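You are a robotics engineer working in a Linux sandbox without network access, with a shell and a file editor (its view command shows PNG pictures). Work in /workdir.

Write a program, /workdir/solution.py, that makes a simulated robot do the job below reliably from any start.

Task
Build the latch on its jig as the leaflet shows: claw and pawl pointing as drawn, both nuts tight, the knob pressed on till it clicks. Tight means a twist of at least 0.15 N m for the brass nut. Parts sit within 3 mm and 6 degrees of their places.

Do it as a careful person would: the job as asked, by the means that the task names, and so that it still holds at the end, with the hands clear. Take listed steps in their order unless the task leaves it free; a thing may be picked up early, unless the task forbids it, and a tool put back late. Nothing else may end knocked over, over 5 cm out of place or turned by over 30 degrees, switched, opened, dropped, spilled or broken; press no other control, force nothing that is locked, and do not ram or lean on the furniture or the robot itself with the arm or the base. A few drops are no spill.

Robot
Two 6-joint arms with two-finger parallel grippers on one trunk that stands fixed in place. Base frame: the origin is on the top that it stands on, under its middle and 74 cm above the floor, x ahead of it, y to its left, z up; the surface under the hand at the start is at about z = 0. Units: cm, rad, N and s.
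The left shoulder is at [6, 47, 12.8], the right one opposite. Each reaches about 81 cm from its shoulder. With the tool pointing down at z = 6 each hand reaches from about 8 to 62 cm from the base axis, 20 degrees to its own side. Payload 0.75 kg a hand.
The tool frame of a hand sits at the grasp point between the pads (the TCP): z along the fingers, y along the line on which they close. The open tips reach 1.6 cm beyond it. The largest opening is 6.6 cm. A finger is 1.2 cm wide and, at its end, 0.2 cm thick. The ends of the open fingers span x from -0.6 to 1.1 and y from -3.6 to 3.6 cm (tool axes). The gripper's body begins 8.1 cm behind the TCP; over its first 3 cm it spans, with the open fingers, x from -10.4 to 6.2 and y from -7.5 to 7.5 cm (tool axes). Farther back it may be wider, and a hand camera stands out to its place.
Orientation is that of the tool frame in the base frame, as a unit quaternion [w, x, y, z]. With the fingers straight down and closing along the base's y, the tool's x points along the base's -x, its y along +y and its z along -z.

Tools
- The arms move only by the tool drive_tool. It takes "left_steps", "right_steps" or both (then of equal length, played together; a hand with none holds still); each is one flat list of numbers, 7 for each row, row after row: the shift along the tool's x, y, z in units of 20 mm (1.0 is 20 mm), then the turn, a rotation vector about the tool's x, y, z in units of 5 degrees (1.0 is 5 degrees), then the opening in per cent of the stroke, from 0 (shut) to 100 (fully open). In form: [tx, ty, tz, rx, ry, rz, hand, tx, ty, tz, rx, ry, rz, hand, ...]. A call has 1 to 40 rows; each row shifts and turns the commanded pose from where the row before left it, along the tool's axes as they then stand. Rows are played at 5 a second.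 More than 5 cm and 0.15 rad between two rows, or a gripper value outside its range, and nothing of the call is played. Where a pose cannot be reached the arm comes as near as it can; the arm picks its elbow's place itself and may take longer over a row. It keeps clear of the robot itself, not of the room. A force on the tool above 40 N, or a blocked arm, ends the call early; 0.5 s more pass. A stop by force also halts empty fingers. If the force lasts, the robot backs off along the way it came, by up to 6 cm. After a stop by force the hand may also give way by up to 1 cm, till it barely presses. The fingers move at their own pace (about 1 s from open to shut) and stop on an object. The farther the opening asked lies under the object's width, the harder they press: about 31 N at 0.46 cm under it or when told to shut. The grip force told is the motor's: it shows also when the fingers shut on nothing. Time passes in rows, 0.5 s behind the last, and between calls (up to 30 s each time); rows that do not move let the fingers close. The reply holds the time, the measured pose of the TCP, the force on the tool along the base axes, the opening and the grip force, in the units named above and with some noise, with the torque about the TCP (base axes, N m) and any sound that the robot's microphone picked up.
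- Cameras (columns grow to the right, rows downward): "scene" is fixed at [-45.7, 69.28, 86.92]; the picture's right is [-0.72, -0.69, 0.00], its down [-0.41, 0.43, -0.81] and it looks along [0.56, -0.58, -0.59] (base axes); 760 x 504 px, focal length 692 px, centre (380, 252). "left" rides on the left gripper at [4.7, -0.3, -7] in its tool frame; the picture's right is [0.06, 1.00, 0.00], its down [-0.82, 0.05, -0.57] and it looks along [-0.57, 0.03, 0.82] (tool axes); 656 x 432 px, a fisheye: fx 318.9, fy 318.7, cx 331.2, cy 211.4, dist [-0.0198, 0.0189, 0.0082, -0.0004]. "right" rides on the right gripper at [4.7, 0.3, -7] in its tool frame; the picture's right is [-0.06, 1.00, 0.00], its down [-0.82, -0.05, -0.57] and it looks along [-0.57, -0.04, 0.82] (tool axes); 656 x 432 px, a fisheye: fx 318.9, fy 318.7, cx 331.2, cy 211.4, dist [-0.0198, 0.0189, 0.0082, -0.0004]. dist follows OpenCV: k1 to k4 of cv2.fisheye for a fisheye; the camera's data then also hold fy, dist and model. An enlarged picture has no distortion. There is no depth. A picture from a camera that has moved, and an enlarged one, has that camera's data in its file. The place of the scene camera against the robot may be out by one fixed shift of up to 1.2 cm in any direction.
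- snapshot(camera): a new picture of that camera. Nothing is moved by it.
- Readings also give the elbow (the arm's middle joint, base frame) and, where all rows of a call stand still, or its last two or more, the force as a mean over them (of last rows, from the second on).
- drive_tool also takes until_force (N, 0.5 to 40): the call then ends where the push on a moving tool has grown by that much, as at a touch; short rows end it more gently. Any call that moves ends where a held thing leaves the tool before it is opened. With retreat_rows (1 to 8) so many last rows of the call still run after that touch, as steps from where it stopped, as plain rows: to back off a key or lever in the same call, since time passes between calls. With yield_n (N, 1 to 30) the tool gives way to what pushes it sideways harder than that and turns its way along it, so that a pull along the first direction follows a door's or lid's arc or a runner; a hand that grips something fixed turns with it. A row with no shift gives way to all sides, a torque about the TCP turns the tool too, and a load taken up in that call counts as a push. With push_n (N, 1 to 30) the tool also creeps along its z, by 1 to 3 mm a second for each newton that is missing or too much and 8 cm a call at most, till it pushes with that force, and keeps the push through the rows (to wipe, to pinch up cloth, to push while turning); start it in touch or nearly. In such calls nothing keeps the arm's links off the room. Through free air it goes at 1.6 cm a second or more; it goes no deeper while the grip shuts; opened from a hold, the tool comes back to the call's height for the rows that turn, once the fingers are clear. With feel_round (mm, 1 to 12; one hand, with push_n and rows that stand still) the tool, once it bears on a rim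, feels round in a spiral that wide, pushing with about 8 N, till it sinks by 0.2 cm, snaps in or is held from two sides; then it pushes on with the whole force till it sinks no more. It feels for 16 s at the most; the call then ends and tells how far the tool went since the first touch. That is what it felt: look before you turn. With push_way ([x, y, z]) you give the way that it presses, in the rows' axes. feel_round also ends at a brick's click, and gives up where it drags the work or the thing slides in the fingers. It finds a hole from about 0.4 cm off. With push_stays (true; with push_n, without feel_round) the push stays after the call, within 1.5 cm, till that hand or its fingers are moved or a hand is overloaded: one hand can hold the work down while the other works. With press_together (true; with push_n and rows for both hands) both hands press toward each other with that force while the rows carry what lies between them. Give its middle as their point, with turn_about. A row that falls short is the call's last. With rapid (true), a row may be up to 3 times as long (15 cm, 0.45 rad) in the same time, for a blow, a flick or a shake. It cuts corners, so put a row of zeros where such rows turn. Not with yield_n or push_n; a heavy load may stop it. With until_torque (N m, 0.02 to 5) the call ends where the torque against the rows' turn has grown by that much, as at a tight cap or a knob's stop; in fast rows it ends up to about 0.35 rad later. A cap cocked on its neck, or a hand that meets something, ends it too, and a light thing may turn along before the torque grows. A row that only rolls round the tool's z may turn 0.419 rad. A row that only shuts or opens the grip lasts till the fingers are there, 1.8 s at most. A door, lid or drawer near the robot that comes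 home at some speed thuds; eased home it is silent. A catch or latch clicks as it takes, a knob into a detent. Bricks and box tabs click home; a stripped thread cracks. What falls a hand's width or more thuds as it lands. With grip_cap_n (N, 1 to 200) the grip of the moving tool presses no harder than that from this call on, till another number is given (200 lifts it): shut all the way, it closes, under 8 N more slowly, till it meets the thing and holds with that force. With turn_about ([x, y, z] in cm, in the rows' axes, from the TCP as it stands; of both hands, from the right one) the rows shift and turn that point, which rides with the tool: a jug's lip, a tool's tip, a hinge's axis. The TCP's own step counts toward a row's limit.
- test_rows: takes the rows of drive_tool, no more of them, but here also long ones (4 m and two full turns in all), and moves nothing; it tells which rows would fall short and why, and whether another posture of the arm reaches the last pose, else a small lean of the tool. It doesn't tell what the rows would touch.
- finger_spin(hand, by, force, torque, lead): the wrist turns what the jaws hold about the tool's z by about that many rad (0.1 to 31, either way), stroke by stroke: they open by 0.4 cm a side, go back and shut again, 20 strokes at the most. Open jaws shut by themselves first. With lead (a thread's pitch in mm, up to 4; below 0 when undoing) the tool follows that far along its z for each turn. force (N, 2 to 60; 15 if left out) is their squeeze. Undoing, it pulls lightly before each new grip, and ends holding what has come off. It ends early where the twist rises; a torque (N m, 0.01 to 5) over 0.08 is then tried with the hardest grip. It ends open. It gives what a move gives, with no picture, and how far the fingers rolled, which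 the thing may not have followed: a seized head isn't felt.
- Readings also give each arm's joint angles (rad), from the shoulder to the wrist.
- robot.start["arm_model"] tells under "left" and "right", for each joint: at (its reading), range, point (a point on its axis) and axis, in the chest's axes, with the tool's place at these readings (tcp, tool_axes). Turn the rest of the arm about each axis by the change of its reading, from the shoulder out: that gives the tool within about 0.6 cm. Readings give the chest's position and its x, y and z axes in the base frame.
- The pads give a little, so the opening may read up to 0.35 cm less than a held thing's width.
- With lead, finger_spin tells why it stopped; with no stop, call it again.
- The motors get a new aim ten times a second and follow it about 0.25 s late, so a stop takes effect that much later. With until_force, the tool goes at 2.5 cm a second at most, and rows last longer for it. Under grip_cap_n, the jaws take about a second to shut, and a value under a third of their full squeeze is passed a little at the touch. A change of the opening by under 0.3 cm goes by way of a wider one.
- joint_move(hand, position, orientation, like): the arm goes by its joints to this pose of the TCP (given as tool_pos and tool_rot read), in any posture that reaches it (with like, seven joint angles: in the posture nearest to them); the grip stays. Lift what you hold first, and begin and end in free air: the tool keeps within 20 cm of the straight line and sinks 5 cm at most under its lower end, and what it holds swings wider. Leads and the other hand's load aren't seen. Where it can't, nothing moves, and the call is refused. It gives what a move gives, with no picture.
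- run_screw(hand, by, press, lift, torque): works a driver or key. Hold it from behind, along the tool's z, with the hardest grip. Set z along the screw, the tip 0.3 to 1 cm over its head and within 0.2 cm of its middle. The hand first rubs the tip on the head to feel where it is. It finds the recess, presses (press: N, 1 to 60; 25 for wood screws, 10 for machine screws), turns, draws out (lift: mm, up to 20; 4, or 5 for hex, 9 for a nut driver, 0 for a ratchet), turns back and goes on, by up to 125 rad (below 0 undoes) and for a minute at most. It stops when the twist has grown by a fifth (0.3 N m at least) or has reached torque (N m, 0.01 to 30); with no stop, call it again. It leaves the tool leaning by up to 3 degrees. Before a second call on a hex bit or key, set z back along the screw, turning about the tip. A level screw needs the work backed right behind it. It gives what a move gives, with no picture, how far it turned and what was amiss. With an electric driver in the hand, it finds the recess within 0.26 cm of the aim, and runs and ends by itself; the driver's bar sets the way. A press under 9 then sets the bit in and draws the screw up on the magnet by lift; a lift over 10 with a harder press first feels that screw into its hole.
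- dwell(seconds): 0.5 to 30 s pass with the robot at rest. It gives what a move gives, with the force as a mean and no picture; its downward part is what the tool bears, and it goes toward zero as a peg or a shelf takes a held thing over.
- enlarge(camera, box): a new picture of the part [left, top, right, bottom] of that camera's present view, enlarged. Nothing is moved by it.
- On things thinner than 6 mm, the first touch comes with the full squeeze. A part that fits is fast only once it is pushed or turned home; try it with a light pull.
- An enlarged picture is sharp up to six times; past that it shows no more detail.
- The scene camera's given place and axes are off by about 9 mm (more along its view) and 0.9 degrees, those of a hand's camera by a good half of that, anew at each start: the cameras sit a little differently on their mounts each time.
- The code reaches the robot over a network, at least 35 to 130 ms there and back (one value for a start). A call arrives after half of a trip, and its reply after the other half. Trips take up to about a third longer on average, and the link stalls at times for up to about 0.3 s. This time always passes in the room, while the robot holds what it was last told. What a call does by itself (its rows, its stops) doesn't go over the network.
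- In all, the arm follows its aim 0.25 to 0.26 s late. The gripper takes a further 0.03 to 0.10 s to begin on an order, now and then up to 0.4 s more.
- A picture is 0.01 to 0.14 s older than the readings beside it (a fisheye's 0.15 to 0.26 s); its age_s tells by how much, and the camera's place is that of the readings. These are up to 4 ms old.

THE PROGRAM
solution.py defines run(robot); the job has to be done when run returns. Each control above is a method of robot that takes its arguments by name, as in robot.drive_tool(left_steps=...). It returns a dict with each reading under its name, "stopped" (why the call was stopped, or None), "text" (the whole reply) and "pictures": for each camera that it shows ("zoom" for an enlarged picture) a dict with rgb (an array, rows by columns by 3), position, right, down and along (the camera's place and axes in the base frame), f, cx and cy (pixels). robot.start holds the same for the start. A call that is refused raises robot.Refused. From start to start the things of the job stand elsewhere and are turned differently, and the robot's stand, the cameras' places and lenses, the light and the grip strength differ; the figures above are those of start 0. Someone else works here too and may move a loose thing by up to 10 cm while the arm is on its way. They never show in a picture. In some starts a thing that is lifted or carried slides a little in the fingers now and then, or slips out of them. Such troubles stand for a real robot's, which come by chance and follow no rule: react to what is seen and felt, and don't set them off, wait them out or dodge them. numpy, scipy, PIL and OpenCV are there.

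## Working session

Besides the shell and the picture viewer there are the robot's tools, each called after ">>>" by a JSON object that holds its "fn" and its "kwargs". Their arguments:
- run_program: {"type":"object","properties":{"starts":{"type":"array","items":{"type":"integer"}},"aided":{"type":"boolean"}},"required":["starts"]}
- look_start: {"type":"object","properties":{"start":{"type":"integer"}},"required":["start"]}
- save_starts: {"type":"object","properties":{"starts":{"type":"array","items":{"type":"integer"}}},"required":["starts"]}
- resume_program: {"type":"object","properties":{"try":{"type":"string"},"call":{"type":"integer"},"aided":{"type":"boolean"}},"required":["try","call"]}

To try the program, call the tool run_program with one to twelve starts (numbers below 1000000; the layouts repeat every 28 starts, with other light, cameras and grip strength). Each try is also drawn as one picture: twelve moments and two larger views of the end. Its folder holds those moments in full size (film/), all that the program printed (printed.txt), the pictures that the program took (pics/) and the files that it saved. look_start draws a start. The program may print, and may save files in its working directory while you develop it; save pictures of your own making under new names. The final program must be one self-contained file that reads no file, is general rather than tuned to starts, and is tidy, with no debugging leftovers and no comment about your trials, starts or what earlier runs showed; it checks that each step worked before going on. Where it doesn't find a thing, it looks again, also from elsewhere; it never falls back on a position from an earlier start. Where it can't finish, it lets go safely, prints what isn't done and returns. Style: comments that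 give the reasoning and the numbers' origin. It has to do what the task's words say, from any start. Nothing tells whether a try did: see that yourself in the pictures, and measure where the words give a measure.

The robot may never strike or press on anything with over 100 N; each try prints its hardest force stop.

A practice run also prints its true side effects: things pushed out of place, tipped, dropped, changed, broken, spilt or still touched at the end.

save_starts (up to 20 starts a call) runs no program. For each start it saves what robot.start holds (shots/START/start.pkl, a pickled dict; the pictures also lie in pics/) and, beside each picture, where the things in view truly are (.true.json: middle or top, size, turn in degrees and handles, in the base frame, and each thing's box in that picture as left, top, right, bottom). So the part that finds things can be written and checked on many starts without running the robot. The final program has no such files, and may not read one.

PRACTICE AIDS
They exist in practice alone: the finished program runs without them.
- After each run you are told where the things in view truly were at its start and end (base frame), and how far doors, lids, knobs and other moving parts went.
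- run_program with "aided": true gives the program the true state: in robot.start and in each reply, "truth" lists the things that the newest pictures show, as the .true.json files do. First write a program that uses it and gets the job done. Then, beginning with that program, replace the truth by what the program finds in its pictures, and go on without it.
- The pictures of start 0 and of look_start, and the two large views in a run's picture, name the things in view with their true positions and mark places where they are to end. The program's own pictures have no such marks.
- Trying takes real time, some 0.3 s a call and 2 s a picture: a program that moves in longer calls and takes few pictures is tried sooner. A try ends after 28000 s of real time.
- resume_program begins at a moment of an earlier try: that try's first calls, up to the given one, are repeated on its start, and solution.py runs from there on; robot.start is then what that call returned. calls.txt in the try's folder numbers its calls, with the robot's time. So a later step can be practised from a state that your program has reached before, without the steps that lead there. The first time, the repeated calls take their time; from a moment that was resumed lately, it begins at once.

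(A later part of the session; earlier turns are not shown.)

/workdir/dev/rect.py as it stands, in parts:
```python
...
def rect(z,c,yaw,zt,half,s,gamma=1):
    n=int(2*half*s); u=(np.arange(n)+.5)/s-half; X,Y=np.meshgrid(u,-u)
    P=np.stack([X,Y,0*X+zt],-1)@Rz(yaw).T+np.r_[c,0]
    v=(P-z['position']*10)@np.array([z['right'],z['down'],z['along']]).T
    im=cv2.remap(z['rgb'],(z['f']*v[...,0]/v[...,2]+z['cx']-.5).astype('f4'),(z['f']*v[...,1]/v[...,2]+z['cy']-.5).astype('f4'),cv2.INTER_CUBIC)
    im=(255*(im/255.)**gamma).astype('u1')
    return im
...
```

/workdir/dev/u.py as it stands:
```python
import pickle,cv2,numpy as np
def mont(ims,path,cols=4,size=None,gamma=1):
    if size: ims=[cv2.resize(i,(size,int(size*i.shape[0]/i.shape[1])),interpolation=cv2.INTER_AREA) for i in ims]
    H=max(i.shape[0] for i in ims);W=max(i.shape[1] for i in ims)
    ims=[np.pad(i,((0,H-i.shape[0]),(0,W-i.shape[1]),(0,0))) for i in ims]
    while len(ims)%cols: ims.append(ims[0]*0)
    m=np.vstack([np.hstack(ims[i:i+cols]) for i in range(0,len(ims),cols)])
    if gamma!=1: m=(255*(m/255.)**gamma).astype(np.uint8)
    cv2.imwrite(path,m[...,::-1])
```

View /workdir/view/a.png

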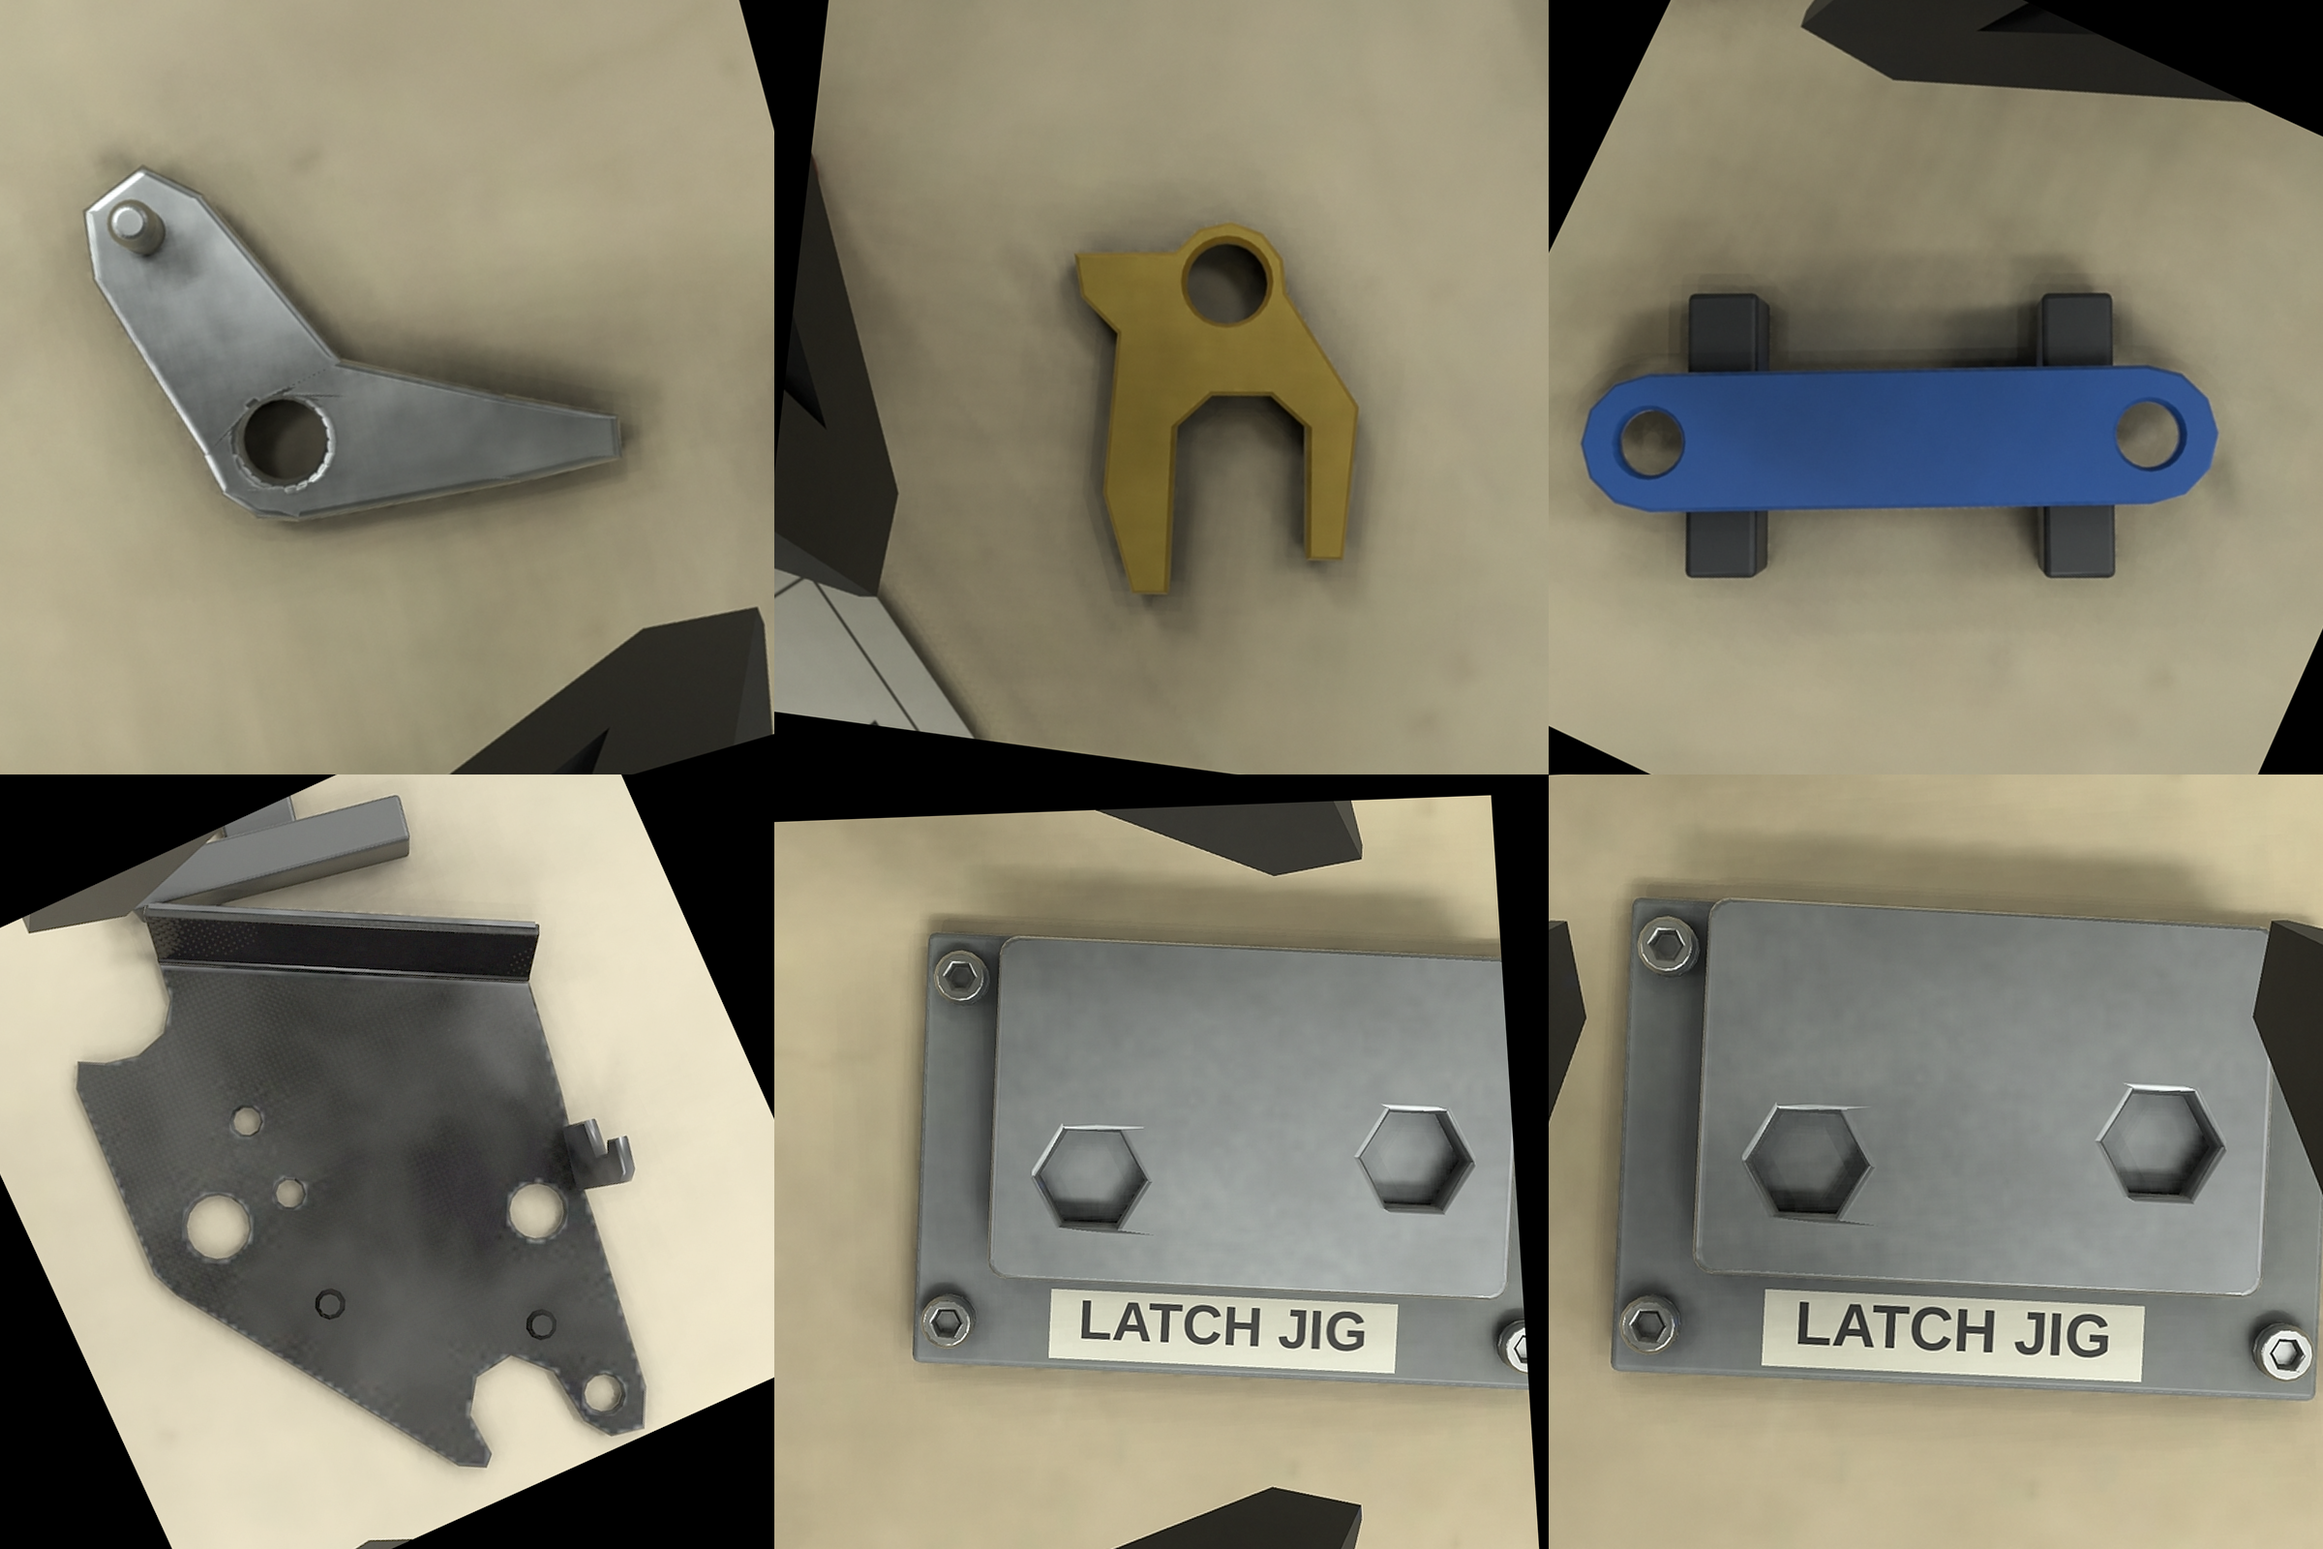

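```bash
mkdir -p /workdir/src; cd /workdir; cat > src/a_geom.py <<'E'
import cv2
import numpy as np
from scipy.spatial.transform import Rotation


# ----------------------------------------------------------------------------------------------
# Poses. Lengths are in mm, poses are 4 x 4 matrices, and angles are in degrees unless noted.
# ----------------------------------------------------------------------------------------------
UP = np.array([0.0, 0.0, 1.0])


def pose(p=(0, 0, 0), R=None):
    T = np.eye(4)
    T[:3, 3] = p
    if R is not None:
        T[:3, :3] = R
    return T


def turn(axis, degrees):
    return pose(R=Rotation.from_euler(axis, degrees, degrees=True).as_matrix())


def shift(x, y, z):
    return pose((x, y, z))


def inv(T):
    return pose(-T[:3, :3].T @ T[:3, 3], T[:3, :3].T)


def apply(T, points):
    return np.asarray(points, float) @ T[:3, :3].T + T[:3, 3]


def twist(T):
    """The shift (mm) and the rotation vector (rad) of a pose."""
    return np.r_[T[:3, 3], Rotation.from_matrix(T[:3, :3]).as_rotvec()]


def untwist(v):
    return pose(v[:3], Rotation.from_rotvec(v[3:]).as_matrix())


def unit(v):
    return v / (np.linalg.norm(v, axis=-1, keepdims=True) + 1e-12)


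def yaw_of(T):
    return np.degrees(np.arctan2(T[1, 0] - T[0, 1], T[0, 0] + T[1, 1]))


def tilt_of(T):
    return np.degrees(np.arccos(np.clip(T[2, 2], -1, 1)))


def wrap(angle, period=360.0):
    return (angle + period / 2) % period - period / 2


def adjoint(T):
    """Carries a small twist from the frame T into the frame that T is given in."""
    R, p = T[:3, :3], T[:3, 3]
    return np.block([[R, np.cross(p, R.T).T], [np.zeros((3, 3)), R]])


# ----------------------------------------------------------------------------------------------
# Shapes: stacks of rings, kept as edges (to be found in pictures) and triangles (which hide them).
# ----------------------------------------------------------------------------------------------
class Shape:
    def __init__(self, edges, sides, weight, triangles, normals):
        self.edges = edges          # (n, 2, 3) end points
        self.sides = sides          # (n, 2, 3) normals of the two faces that meet there
        self.weight = weight        # (n, 2) trust in the edge as an outline and as a crease
        self.triangles = triangles  # (m, 3, 3)
        self.normals = normals      # (m, 3) outward; a triangle wound against it is a hole

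    def __add__(self, other):
        return Shape(*(np.concatenate(pair) for pair in zip(vars(self).values(), vars(other).values())))

    def at(self, T):
        R = T[:3, :3]
        return Shape(apply(T, self.edges), self.sides @ R.T, self.weight,
                     apply(T, self.triangles), self.normals @ R.T)

    def trusted(self, factor):
        return Shape(self.edges, self.sides, self.weight * factor, self.triangles, self.normals)


def loft(outlines, heights, crease=0.3):
    """The solid through outlines of equally many corners, lowest first; clockwise ones make a hole."""
    ring = np.array([np.c_[o, np.full(len(o), z)] for o, z in zip(outlines, heights)], float)
    ahead = np.roll(ring, -1, axis=1)
    wall = unit(np.cross(ahead[1:] - ring[:-1], ring[1:] - ahead[:-1]))
    lid = np.broadcast_to(UP, (1,) + ring.shape[1:])
    faces = np.concatenate([-lid, wall, lid])

    def join(*columns):
        return np.stack(columns, axis=2).reshape(-1, len(columns), 3)

    edges = np.concatenate([join(ring, ahead), join(ring[:-1], ring[1:])])
    sides = np.concatenate([join(faces[:-1], faces[1:]), join(np.roll(wall, 1, axis=1), wall)])
    sharp = (sides[:, 0] * sides[:, 1]).sum(1) < 0.85
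    ends, next_ends = ring[[0, -1]], ahead[[0, -1]]
    triangles = np.concatenate([
        join(ring[:-1], ahead[:-1], ahead[1:]), join(ring[:-1], ahead[1:], ring[1:]),
        join(ends[:1] * UP, next_ends[:1], ends[:1]), join(ends[1:] * UP, ends[1:], next_ends[1:])])
    normals = np.concatenate([wall, wall, -lid, lid]).reshape(-1, 3)
    return Shape(edges, sides, np.c_[np.ones(len(edges)), crease * sharp], triangles, normals)


def inset(outline, by):
    along = unit(np.roll(outline, -1, axis=0) - outline)
    left = along[:, ::-1] * [-1, 1]
    before = np.roll(left, 1, axis=0)
    return outline + by * (left + before) / (1 + (left * before).sum(1, keepdims=True))


def plate(outline, z0, z1, bevel=0.0, holes=(), crease=0.3):
    shape = None
    for o in [np.array(outline, float)] + [h[::-1] for h in holes]:
        if bevel:
            part = loft([inset(o, bevel), o, o, inset(o, bevel)], [z0, z0 + bevel, z1 - bevel, z1], crease)
        else:
            part = loft([o, o], [z0, z1], crease)
        shape = part if shape is None else shape + part
    return shape


def circle(x, y, radius, corners=24, first=0.0):
    a = np.radians(first) + np.arange(corners) * 2 * np.pi / corners
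    return np.c_[x + radius * np.cos(a), y + radius * np.sin(a)]


def box(x0, x1, y0, y1):
    return np.array([(x0, y0), (x1, y0), (x1, y1), (x0, y1)], float)


def turned(profile, x=0.0, y=0.0, corners=32, bore=False, crease=0.3):
    """A solid of revolution (or a bore) from (radius, height) pairs."""
    return loft([circle(x, y, r, corners)[::-1 if bore else 1] for r, _ in profile], [z for _, z in profile], crease)


def hidden(points, shape):
    """Which points are covered by the shape; both are given in the camera's frame."""
    a, b, c = shape.triangles.transpose(1, 0, 2)
    depth = (shape.normals * a).sum(1)
    front = depth < 0
    a, b, c, normals, depth = a[front], b[front], c[front], shape.normals[front], depth[front]
    winding = np.sign((np.cross(b - a, c - a) * normals).sum(1)).astype(np.float32)
    # The points are drawn 0.4 mm towards the camera, so that their own faces do not hide them.
    p = (points - 0.4 * unit(points)).astype(np.float32)
    hit = p @ normals.T.astype(np.float32) < depth - 0.05
    for u, v in ((a, b), (b, c), (c, a)):
        hit &= p @ (np.cross(u, v) * winding[:, None]).T.astype(np.float32) < 0
    return hit @ winding > 0.5
E
cat > src/c_view.py <<'E'


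# ----------------------------------------------------------------------------------------------
# Pictures, and fitting the shapes' edges to them.
# ----------------------------------------------------------------------------------------------
class Node:
    """A pose that a fit may change: a part, with its shape, or a camera."""

    def __init__(self, T, shape=None):
        self.T = T.copy()
        self.shape = shape


class View(Node):
    """A picture with its lens; T is the camera's pose (x right, y down, z along the view)."""

    def __init__(self, picture, T=None):
        axes = np.array([picture['right'], picture['down'], picture['along']], float).T
        self.told = pose(np.array(picture['position']) * 10, Rotation.from_matrix(axes).as_matrix())
        super().__init__(self.told if T is None else T)
        self.rgb = np.asarray(picture['rgb'])[..., :3]
        self.size = np.array(self.rgb.shape[1::-1])
        self.f = float(picture['f'])
        self.centre = np.array([picture['cx'], picture['cy']]) - 0.5
        self.dist = picture.get('dist')
        self.blurred = {}
        self.masks = []  # nodes that hide things from this camera but are not fitted

    def pixels(self, points):
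        """Where points of the camera's frame appear."""
        if self.dist is None:
            return self.f * points[..., :2] / np.maximum(points[..., 2:], 1e-3) + self.centre
        off = np.linalg.norm(points[..., :2], axis=-1, keepdims=True) + 1e-9
        angle = np.arctan2(off, points[..., 2:])
        bent = angle * np.polyval(np.r_[self.dist[::-1], 1], np.minimum(angle, 1.3) ** 2)
        return self.f * bent * points[..., :2] / off + self.centre

    def project(self, points):
        return self.pixels(apply(inv(self.T), points))

    def inside(self, pixels, margin=3):
        return ((pixels > margin) & (pixels < self.size - 1 - margin)).all(-1)

    def sample(self, pixels, blur=0.7):
        if blur not in self.blurred:
            self.blurred[blur] = cv2.GaussianBlur(self.rgb.astype(np.float32), (0, 0), blur)
        grid = pixels.reshape(len(pixels), -1, 2).astype(np.float32)
        colours = cv2.remap(self.blurred[blur], grid, None, cv2.INTER_LINEAR, borderMode=cv2.BORDER_REPLICATE)
        return colours.reshape(pixels.shape[:-1] + (3,))


class Trace:
    """Points along the edges of a node's shape that a view should show."""

    def __init__(self, view, node, others=(), spacing=5.0, most=700):
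        self.view, self.node = view, node
        shape = node.shape.at(inv(view.T) @ node.T)
        facing = (shape.sides * shape.edges[:, :1]).sum(2) < 0
        outline = facing[:, 0] != facing[:, 1]
        weight = np.where(outline, shape.weight[:, 0], shape.weight[:, 1] * facing[:, 0])
        ends = view.pixels(shape.edges)
        length = np.linalg.norm(ends[:, 1] - ends[:, 0], axis=1)
        length = np.minimum(length, 3000) * (weight > 0) * (shape.edges[:, :, 2].min(1) > 10)
        total = np.cumsum(length)
        marks = np.arange(spacing / 2, total[-1], max(spacing, total[-1] / (6 * most)))
        index = np.searchsorted(total, marks)
        part = 1 - (total[index] - marks) / length[index]
        points = shape.edges[index, 0] + part[:, None] * (shape.edges[index, 1] - shape.edges[index, 0])
        keep = np.flatnonzero(view.inside(view.pixels(points)))
        keep = keep[~hidden(points[keep], shape)]
        self.possible = weight[index[keep]].sum()
        for other in list(others) + view.masks:
            if other is not node and len(keep):
                keep = keep[~hidden(points[keep], other.shape.at(inv(view.T) @ other.T))]
        self.shown = weight[index[keep]].sum() / max(self.possible, 1e-9)
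        keep = keep[::len(keep) // most + 1]
        self.index, self.part = index[keep], part[keep]
        self.weight, self.outline = weight[self.index], outline[self.index]
        a, b = node.shape.edges[self.index].transpose(1, 0, 2)
        self.points, self.along = a + self.part[:, None] * (b - a), unit(b - a)

    def place(self):
        """The points' pixels and the edges' normals there, at the present poses."""
        T = inv(self.view.T) @ self.node.T
        at = self.view.pixels(apply(T, self.points))
        along = unit(self.view.pixels(apply(T, self.points + 0.1 * self.along)) - at)
        return at, along[:, ::-1] * [-1, 1]

    def search(self, reach):
        """Find, for each point, the likeliest step in colour across the edge within reach (pixels)."""
        at, self.normal = self.place()
        step = max(0.5, reach / 12)
        offsets = np.arange(-14, 15) * step
        along = self.normal[:, ::-1] * [-1, 1]
        grid = (at[:, None, None] + offsets[None, :, None, None] * self.normal[:, None, None]
                + np.array([-2.0, 0, 2.0])[None, None, :, None] * along[:, None, None])
        colour = self.view.sample(grid, 0.7 if step < 1 else 1.2).mean(2)
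        slope = (colour[:, 2:] - colour[:, :-2]) / 2
        # A shadow's soft rim is a wide slope and an edge a narrow one: take the wide part away.
        wide = cv2.blur(slope, (9, 1), borderType=cv2.BORDER_REPLICATE)
        sharp = np.maximum(((slope - wide) * unit(slope)).sum(2), 0) * (1 if step >= 1 else 1 / step)
        strength = sharp / (sharp + 2 + 0.03 * colour[:, 1:-1].mean(2))
        peak = (sharp[:, 1:-1] >= sharp[:, :-2]) & (sharp[:, 1:-1] > sharp[:, 2:])
        merit = peak * strength[:, 1:-1] * np.exp(-(offsets[2:-2] / reach) ** 2)
        best = merit.argmax(1) + 1
        rows = np.arange(len(best))
        before, here, after = (sharp[rows, best + k] for k in (-1, 0, 1))
        fine = np.clip(0.5 * (before - after) / np.minimum(before - 2 * here + after, -1e-6), -0.5, 0.5)
        self.found = at + (offsets[best + 1] + fine * step)[:, None] * self.normal
        self.strength = strength[rows, best] * (merit.max(1) > 0)

    def misses(self):
        at = self.view.pixels(apply(inv(self.view.T) @ self.node.T, self.points))
        return ((at - self.found) * self.normal).sum(1)

    def slopes(self):
        """How the misses change with a small twist of the node, in its own frame."""
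        T = inv(self.view.T) @ self.node.T
        p = apply(T, self.points)
        at = self.view.pixels(p)
        g = np.stack([((self.view.pixels(p + 0.01 * axis) - at) * self.normal).sum(1) / 0.01
                      for axis in T[:3, :3].T], axis=1)
        return np.c_[g, np.cross(self.points, g)]

    def support(self, within=1.2):
        """The share of the points that have a clear edge right under them."""
        if not len(self.points):
            return 0.0
        good = np.clip(self.strength * 2.5, 0, 1) * (np.abs(self.misses()) < within)
        return float((good * self.weight).sum() / self.weight.sum())


class Belief:
    """What is known before a fit: node stands at T in base's frame (or the world's), give or take."""

    def __init__(self, node, mm, degrees, T=None, base=None, frame=None):
        self.node, self.base = node, base
        self.T = self.relative() if T is None else T
        spread = np.r_[np.broadcast_to(mm, 3), np.radians(np.broadcast_to(degrees, 3))]
        self.root = np.diag(1 / spread) @ (np.eye(6) if frame is None else adjoint(inv(frame)))

    def relative(self):
        return self.node.T if self.base is None else inv(self.base.T) @ self.node.T

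    def misses(self):
        return self.root @ twist(inv(self.T) @ self.relative())


def solve(traces, beliefs, scale):
    """One robust Gauss-Newton step on the nodes that beliefs are about; returns their covariances."""
    free = list(dict.fromkeys(b.node for b in beliefs))
    slot = {node: slice(6 * i, 6 * i + 6) for i, node in enumerate(free)}
    H, g = np.zeros((6 * len(free),) * 2), np.zeros(6 * len(free))

    def add(misses, slopes, weight, node, base):
        J = np.zeros((len(misses), len(g)))
        if node in slot:
            J[:, slot[node]] = slopes
        if base in slot:
            J[:, slot[base]] = -slopes @ adjoint(inv(node.T) @ base.T)
        H[:] += J.T @ (J * weight[:, None])
        g[:] += J.T @ (misses * weight)

    for trace in traces:
        misses = trace.misses()
        # Neighbouring points share their errors, so each counts as if it were good to 3 * scale.
        weight = trace.weight * trace.strength / (1 + (misses / scale) ** 2) ** 2 / (3 * scale) ** 2
        add(misses, trace.slopes(), weight, trace.node, trace.view)
    for belief in beliefs:
        add(belief.misses(), belief.root, np.ones(6), belief.node, belief.base)
    covariance = np.linalg.inv(H)
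    change = -covariance @ g
    for node in free:
        node.T = node.T @ untwist(change[slot[node]])
    return {node: covariance[s, s] for node, s in slot.items()}


def fit(pairs, beliefs, others=(), reach=12.0):
    """Pull the (view, node) pairs' edges onto the pictures, searching less far in each round."""
    traces, spread = [], {}
    reaches = [r for r in (24, 17, 12, 9, 6, 4, 3, 2.5, 2.5) if r <= reach]
    for i, r in enumerate(reaches):
        if i % 3 == 0:
            traces = [Trace(view, node, others) for view, node in pairs]
        seen = [trace for trace in traces if len(trace.points)]
        for trace in seen:
            trace.search(r)
        for _ in range(3):
            spread = solve(seen, beliefs, max(0.4 * r, 1.0))
    for node, covariance in spread.items():
        node.covariance = covariance
    return traces


def slide(view, nodes, reach, others=()):
    """The shift in the picture (pixels) that lays the nodes' edges best onto it, and its merit."""
    traces = [t for t in (Trace(view, node, others, most=300) for node in nodes) if len(t.points)]
    if not traces:
        return np.zeros(2), 0.0
    at, normal = (np.concatenate(column) for column in zip(*(t.place() for t in traces)))
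    weight = np.concatenate([t.weight for t in traces])
    cell = int(np.clip(round(reach / 16), 2, 6))
    if ('edges', cell) not in view.blurred:
        view.blurred['edges', cell] = edge_maps(view.rgb, cell)
    n = int(reach / cell) + 1
    maps = np.pad(view.blurred['edges', cell], ((0, 0), (n, n + 1), (n, n + 1)))
    bins = np.round(np.arctan2(normal[:, 1], normal[:, 0]) * 8 / np.pi).astype(int) % 8
    x, y = ((at + 0.5) // cell).astype(int).T
    windows = np.lib.stride_tricks.sliding_window_view(maps, (2 * n + 1, 2 * n + 1), axis=(1, 2))
    merit = np.tensordot(weight.astype(np.float32), windows[bins, y, x], 1) / weight.sum()
    away = np.arange(-n, n + 1) / n
    merit *= 1 - 0.1 * (away[:, None] ** 2 + away[None] ** 2)
    row, column = np.unravel_index(merit.argmax(), merit.shape)
    return np.array([column - n, row - n], float) * cell, float(merit.max())


def edge_maps(rgb, cell):
    """For each of 8 directions, how clear an edge each cell of the picture holds (0 to 1)."""
    image = cv2.GaussianBlur(rgb.astype(np.float32), (0, 0), 0.9)
    fine = image - cv2.GaussianBlur(image, (0, 0), 3.0)
    gx, gy = cv2.Sobel(fine, -1, 1, 0) / 8, cv2.Sobel(fine, -1, 0, 1) / 8
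    xx, yy, xy = (cv2.blur((a * b).sum(2), (3, 3)) for a, b in ((gx, gx), (gy, gy), (gx, gy)))
    power = np.sqrt(np.hypot(xx - yy, 2 * xy))
    strength = power ** 2 / (power ** 2 + (1 + 0.015 * image.mean(2)) ** 2)
    angle = np.arctan2(2 * xy, xx - yy)
    maps = []
    for k in range(8):
        m = (strength * np.clip(2 * np.cos(angle - k * np.pi / 4) - 1, 0, 1)).astype(np.float32)
        m = cv2.dilate(m, np.ones((cell, cell), np.uint8))[cell // 2::cell, cell // 2::cell]
        maps.append(cv2.GaussianBlur(m, (0, 0), 0.7))
    maps = np.array(maps)
    return maps - 0.5 * maps.mean(0)


def move_by_pixels(view, node, pixels, about):
    """The pose of node after a move across the view that shifts the world point `about` by so many pixels."""
    p = apply(inv(view.T), about)
    J = np.stack([(view.pixels(p + axis) - view.pixels(p)) for axis in np.eye(3)], axis=1)
    return shift(*view.T[:3, :3] @ np.linalg.pinv(J) @ pixels) @ node.T
E
cat > dev/vis.py <<'E'
import sys,pickle,os
sys.path.insert(0,'/workdir/dev')
from u import mont
exec(open('/workdir/src/a_geom.py').read()); exec(open('/workdir/src/c_view.py').read())
np.set_printoptions(precision=2,suppress=True,linewidth=170)
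def draw(view,traces,s=1,gamma=1,crop=False,pad=25):
    im=(255*(view.rgb/255.)**gamma).astype('u1')
    im=cv2.resize(im,None,fx=s,fy=s,interpolation=cv2.INTER_CUBIC); allp=[]
    for t in traces:
        if t.view is not view or not len(t.points): continue
        at,_=t.place(); allp.append(at)
        ok=(np.abs(t.misses())<1.2)&(t.strength>.25) if hasattr(t,'found') else np.ones(len(at),bool)
        for p,o,ou in zip(at,ok,t.outline):
            q=((p+.5)*s-.5); cv2.circle(im,(int(round(q[0])),int(round(q[1]))),1 if ou else 0,(0,255,0) if o else (255,0,255),-1)
    if crop and allp:
        a=np.concatenate(allp); lo=np.maximum((a.min(0)-pad)*s,0).astype(int); hi=((a.max(0)+pad)*s).astype(int)
        im=im[lo[1]:hi[1],lo[0]:hi[0]]
    return im
def fitsq(ims,n):
    return [cv2.resize(i,None,fx=n/max(i.shape[:2]),fy=n/max(i.shape[:2]),interpolation=cv2.INTER_AREA if max(i.shape[:2])>n else cv2.INTER_CUBIC) for i in ims]
E
cat > dev/ba.py <<'E'
from vis import *
L1=pickle.load(open('runs/005_start1/look1.pkl','rb')); st,L2=pickle.load(open('runs/007_start1/look2.pkl','rb'))
def pics(n): return [z for m,f,z in L1 if m==n]+[e[3] for e in L2 if e[0]==n]
def init(v,node,yaws=(0,),scales=(-.06,-.03,0,.03,.06),reach=110):
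    T0=node.T.copy(); best=(-1,None)
    c=apply(T0,node.shape.edges.reshape(-1,3).mean(0))
    for y in yaws:
        for s in scales:
            node.T=shift(*((c-v.T[:3,3])*s))@shift(*c)@turn('z',y)@shift(*-c)@T0
            d,m=slide(v,[node],reach)
            if m>best[0]: best=(m,move_by_pixels(v,node,d,c))
    node.T=best[1]
def ba(name,build,P,sig,T0,views,rounds=6,yaws=(-3,0,3),others=None,show=True,gamma=1,size=640,cols=3):
    keys=list(P); shp=[np.shape(P[k]) for k in keys]
    x0=np.concatenate([np.ravel(P[k]) for k in keys]).astype(float)
    s=np.concatenate([np.ravel(np.broadcast_to(sig.get(k,1.),sh)) for k,sh in zip(keys,shp)]).astype(float)
    def un(x):
        o={};i=0
        for k,sh in zip(keys,shp):
            n=int(np.prod(sh)); o[k]=x[i:i+n].reshape(sh) if sh else x[i]; i+=n
        return o
    x=x0.copy(); shape=build(**un(x))
    nodes=[Node(T0,shape) for v in views]
    for v,n in zip(views,nodes):
        init(v,n,yaws); fit([(v,n)],[Belief(n,10,3)],reach=12)
    for it in range(rounds):
        shape=build(**un(x)); dE=[]
        for i in range(len(x)):
            y=x.copy(); y[i]+=1e-3; dE.append((build(**un(y)).edges-shape.edges)/1e-3)
        dE=np.array(dE); N=len(x)+6*len(views); H=np.zeros((N,N)); g=np.zeros(N); traces=[]
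        r=[9,6,6,4,4,3,3,2.5,2.5,2.5][min(it*10//rounds,9)]; sc=max(.4*r,.8)
        for j,(v,n) in enumerate(zip(views,nodes)):
            n.shape=shape; t=Trace(v,n,spacing=3,most=2000); t.search(r); traces.append(t)
            m=t.misses(); S=t.slopes(); d=dE[:,t.index,0]*(1-t.part[:,None])+dE[:,t.index,1]*t.part[:,None]
            J=np.zeros((len(m),N)); J[:,:len(x)]=(d*S[None,:,:3]).sum(2).T; J[:,len(x)+6*j:len(x)+6*j+6]=S
            w=t.weight*t.strength/(1+(m/sc)**2)**2/(2*sc)**2
            H+=J.T@(J*w[:,None]); g+=J.T@(m*w)
            b=Belief(n,10,3,T=T0); k=slice(len(x)+6*j,len(x)+6*j+6); H[k,k]+=b.root.T@b.root; g[k]+=b.root.T@b.misses()
        H[np.arange(len(x)),np.arange(len(x))]+=1/s**2; g[:len(x)]+=(x-x0)/s**2
        C=np.linalg.inv(H); d=-C@g; x+=d[:len(x)]
        for j,n in enumerate(nodes): n.T=n.T@untwist(d[len(x)+6*j:len(x)+6*j+6])
    print('==',name,'support',np.round([t.support() for t in traces],2))
    o=un(x); e=un(np.sqrt(np.diag(C))[:len(x)])
    for k in keys: print(k,np.round(o[k],2).tolist(),'+-%.2f'%np.max(e[k]))
    E=build(**o).edges.reshape(-1,3); print('size',np.ptp(E,axis=0),'mid',(E.min(0)+E.max(0))/2)
    for n in nodes: d=twist(inv(T0)@n.T); print('   ',d[:3],np.degrees(d[3:]))
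    ims=fitsq([draw(v,traces,2,gamma,True) for v in views],size)
    if show: mont(ims,'view/a.png',cols)
    return o,ims,nodes
E
cat > dev/ba1.py <<'E'
from ba import *
pw=np.array([(-25.8,30.1),(-18.4,35.7),(-10.6,32.3),(7.3,10.8),(43.4,3.6),(43.5,-1.8),(1.9,-9.9),(-3.3,-9.4),(-7.9,-6.3),(-10.2,-1.1),(-24.6,21.2)])[::-1]*1.045
def pawl(o,t,b,r,pin,pr,ph): return plate(o,0,t,b,[circle(0,0,r)])+turned([(pr,t),(pr,ph-.8),(pr-.8,ph)],*pin)
o,i1,_=ba('pawl',pawl,dict(o=pw,t=6,b=.5,r=5.7,pin=(-19.7,28.9),pr=2.6,ph=20),dict(o=.5,b=.3),shift(292,-145,0)@turn('z',56)@shift(-9.3,-13.5,0),[View(p) for p in pics('pawl')],10)
cw=np.array([(-19.6,3.6),(-6.4,3.7),(-5.4,5.4),(-2.7,7.3),(0.5,7.5),(4.8,6.2),(7,2.9),(7.7,-1.3),(17,-16.2),(15,-36),(10.2,-36),(10.1,-18.9),(5.6,-14.8),(-1.8,-14.8),(-6.4,-18.9),(-7.5,-40.3),(-12.2,-40.3),(-15.9,-27.3),(-14.2,-6.8),(-18.7,-1.8)])[::-1]*1.066
def claw(o,t,b,r): return plate(o,0,t,b,[circle(0,0,r)])
o,i2,_=ba('claw',claw,dict(o=cw,t=8,b=.5,r=5.7),dict(o=.5,b=.3),shift(457,-236,0)@turn('z',145)@shift(1.4,17.5,0),[View(p) for p in pics('claw')],10)
def strap(L,R,t,b,r): return plate(np.r_[circle(L,0,R,12,-90)[:7],circle(-L,0,R,12,90)[:7]],0,t,b,[circle(-L,0,r),circle(L,0,r)])
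o,i3,_=ba('strap',strap,dict(L=34,R=9.5,t=4,b=.5,r=4.5),dict(L=.001,b=.3),shift(364,-251,12)@turn('z',-102),[View(p) for p in pics('strap')],10)
mont(fitsq(i1+i2+i3,480),'view/a.png',4)
E
time python3 dev/ba1.py
```

```text
== pawl support [0.9  0.53 0.73 0.68]
o [[-25.63, 22.24], [-10.76, -1.16], [-8.36, -6.74], [-3.64, -10.08], [2.04, -10.2], [45.35, -1.91], [45.08, 3.59], [7.39, 11.04], [-11.11, 33.58], [-19.32, 37.46], [-27.07, 31.52]] +-0.44
t 6.47 +-0.14
b 0.12 +-0.04
r 6.13 +-0.06
pin [-19.33, 28.66] +-0.20
pr 2.76 +-0.05
ph 19.89 +-0.23
size [72.43 47.66 19.89] mid [ 9.14 13.63  9.94]
    [-4.35  5.7  -7.4 ] [ 0.25 -0.45 -0.06]
    [ -5.84 -16.58 -13.1 ] [-2.49 -1.73 -0.88]
    [-2.22 -5.63 -6.54] [-0.89  0.48 -2.1 ]
    [ -5.8  -18.31 -12.63] [ 0.32  0.69 -1.51]
== claw support [0.95 0.78 0.79 0.85]
o [[-20.0, -1.94], [-14.99, -7.12], [-17.04, -29.16], [-13.09, -43.12], [-8.11, -43.11], [-7.07, -20.08], [-1.99, -15.56], [5.99, -15.6], [11.04, -20.13], [11.04, -38.18], [15.81, -38.08], [17.92, -17.15], [8.08, -1.53], [7.57, 3.05], [4.91, 6.56], [0.62, 8.16], [-2.9, 7.53], [-5.66, 5.67], [-6.86, 4.11], [-20.91, 3.99]] +-0.39
t 8.47 +-0.10
b 0.55 +-0.03
r 5.76 +-0.05
size [38.83 51.28  8.47] mid [ -1.49 -17.48   4.23]
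    [ 7.94 -3.09 -8.68] [ 1.31 -3.09 -0.  ]
    [ -8.69   9.41 -10.86] [ 1.5  -1.24 -1.14]
    [-3.55 -1.42 -7.14] [ 0.95 -3.07 -1.35]
    [-12.09   8.   -13.17] [ 2.3  -1.35 -2.05]
== strap support [0.94 0.81 0.88 0.9 ]
L 34.0 +-0.00
R 9.44 +-0.03
t 4.01 +-0.08
b 0.56 +-0.04
r 4.49 +-0.03
size [86.87 18.87  4.01] mid [0.   0.   2.01]
    [-5.01 -7.26 -7.55] [-3.19 -0.65  0.98]
    [14.46  4.37 -9.41] [-0.84 -0.84 -0.01]
    [ 2.12  4.21 -5.74] [-2.42 -0.29 -0.43]
    [ 12.58   9.37 -13.87] [-1.55 -1.39 -0.77]
real	0m10.538s
user	0m14.799s
sys	0m0.923s
```

View /workdir/view/a.png

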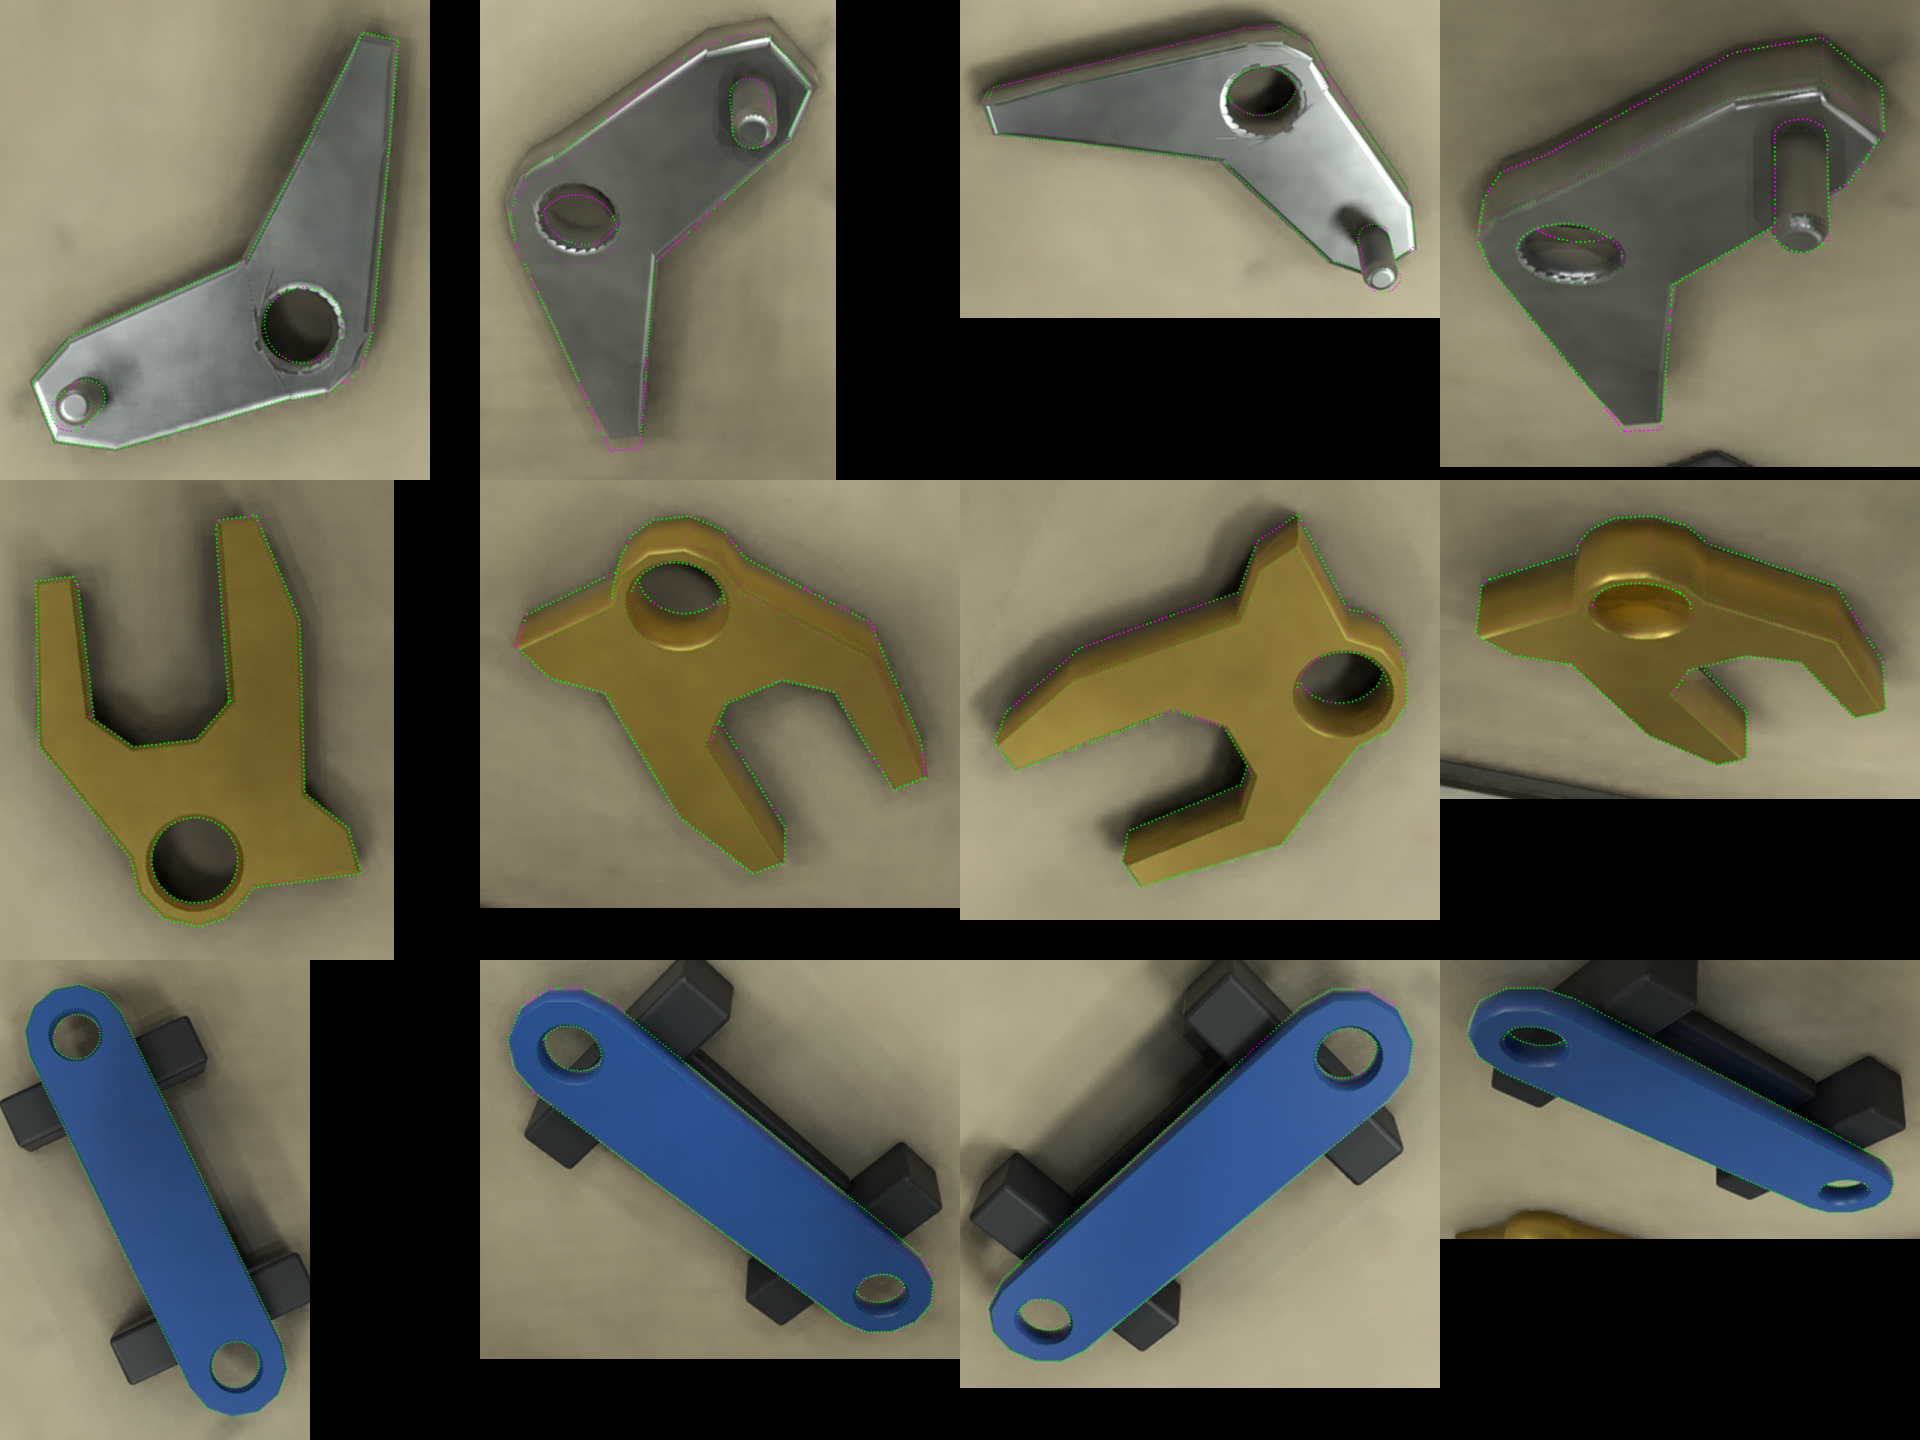

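```bash
cd /workdir; cat > dev/ba2.py <<'E'
from ba import *
pw=np.array([[-25.63, 22.24], [-10.76, -1.16], [-8.36, -6.74], [-3.64, -10.08], [2.04, -10.2], [45.35, -1.91], [45.08, 3.59], [7.39, 11.04], [-11.11, 33.58], [-19.32, 37.46], [-27.07, 31.52]])
def pawl(o,t,b,r,pin,pr,ph): return plate(o,0,t,b,[circle(0,0,r)],crease=.6)+turned([(pr,t),(pr,ph-.8),(pr-.8,ph)],*pin,crease=.6)
o,i1,_=ba('pawl',pawl,dict(o=pw,t=8.4,b=.6,r=5.7,pin=(-19.3,28.6),pr=2.6,ph=20),dict(o=.3,b=.05),shift(292,-145,-8)@turn('z',56)@shift(-9.3,-13.5,0),[View(p) for p in pics('pawl')],10)
def bolt(R,h,b,sr,sh,sc,tr,H,tc): return plate(circle(0,0,R,6),0,h,b,crease=.6)+turned([(sr,h),(sr,sh-sc),(tr,sh),(tr,H-tc),(tr-tc,H)],crease=.6)
o,i2,_=ba('bolt',bolt,dict(R=19/3**.5,h=7,b=.6,sr=5.2,sh=19.5,sc=1,tr=4,H=37,tc=1.2),dict(R=.001,b=.1,H=.3),shift(189,19,0)@turn('z',74),[View(p) for p in pics('bolt')],10,yaws=(0,30))
def nut(R,h,b,r,c): return turned([(R-b,0),(R,b),(R,h-b),(R-b,h)])+turned([(r+c,0),(r,c),(r,h-c),(r+c,h)],bore=True)
o,i3,_=ba('nut',nut,dict(R=10,h=16,b=.8,r=4,c=.8),dict(R=.001),shift(277,113,0),[View(p) for p in pics('nut')],10,yaws=(0,))
def knob(R,r,z,H,c,b): return turned([(r-b,0),(r,b),(r,z[0]),(R,z[1]),(R,z[2]),(R-c,H)])
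o,i4,_=ba('knob',knob,dict(R=9,r=7.5,z=(15,19,23.5),H=26,c=2,b=.7),dict(R=.001,z=2,H=.3),shift(492,-301,-6),[View(p) for p in pics('knob')],10,yaws=(0,))
mont(fitsq(i1+i2+i3+i4,400),'view/a.png',4)
E
time python3 dev/ba2.py
```

```text
== pawl support [0.88 0.81 0.82 0.75]
o [[-25.51, 22.36], [-10.78, -1.16], [-8.33, -6.69], [-3.61, -10.01], [2.16, -10.52], [45.55, -2.13], [45.05, 3.71], [7.36, 11.13], [-11.32, 33.44], [-19.28, 37.39], [-26.94, 31.45]] +-0.26
t 8.76 +-0.10
b 0.5 +-0.02
r 5.89 +-0.04
pin [-18.79, 28.64] +-0.13
pr 2.96 +-0.04
ph 20.22 +-0.18
size [72.49 47.91 20.22] mid [ 9.31 13.43 10.11]
    [-4.91  5.9  -3.37] [ 1.05  1.43 -0.04]
    [ -9.95 -15.52  -3.78] [-0.61  0.9  -1.53]
    [-2.41 -5.47 -0.62] [-0.09 -0.   -2.44]
    [ -6.03 -18.17  -6.72] [ 1.53  1.14 -1.63]
== bolt support [0.94 0.86 0.85 0.88]
R 10.97 +-0.00
h 7.85 +-0.12
b 0.52 +-0.04
sr 5.36 +-0.04
sh 19.64 +-0.21
sc 1.36 +-0.20
tr 3.96 +-0.03
H 36.97 +-0.23
tc 1.05 +-0.06
size [21.94 19.   36.97] mid [ 0.    0.   18.48]
    [-5.53 -4.72 -6.21] [-1.47 -0.08 -1.77]
    [ -0.55   2.14 -10.29] [-0.54  0.17 -0.37]
    [ -2.56  -2.17 -10.57] [-0.45 -0.07 -0.79]
    [-4.25  0.7  -9.15] [-1.86 -0.14 -1.82]
== nut support [0.84 0.93 0.9  0.91]
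R 10.0 +-0.00
h 15.17 +-0.17
b 0.94 +-0.07
r 4.57 +-0.05
c 0.34 +-0.08
size [20.   20.   15.17] mid [0.   0.   7.59]
    [  3.86  -5.23 -12.32] [ 0.47 -1.58  0.08]
    [-5.05  3.16 -4.09] [-0.2  -0.31  0.15]
    [-2.35 -4.05 -3.96] [0.21 0.02 0.23]
    [-5.18  2.39 -4.53] [ 0.71 -1.21  0.05]
== knob support [0.97 0.94 0.92 0.97]
R 9.0 +-0.00
r 7.81 +-0.08
z [14.02, 18.2, 23.03] +-0.62
H 26.01 +-0.26
c 2.15 +-0.07
b 0.58 +-0.38
size [18.   18.   26.01] mid [ 0.  0. 13.]
    [-2.98  9.41  0.07] [0.66 1.11 0.31]
    [ -2.7  -11.85  -1.07] [-0.42  1.8  -0.01]
    [ 4.17 -1.74  1.41] [1.19 2.43 0.06]
    [  1.88 -12.83  -7.01] [-0.39  2.04  0.35]
real	0m8.929s
user	0m11.008s
sys	0m0.517s
```

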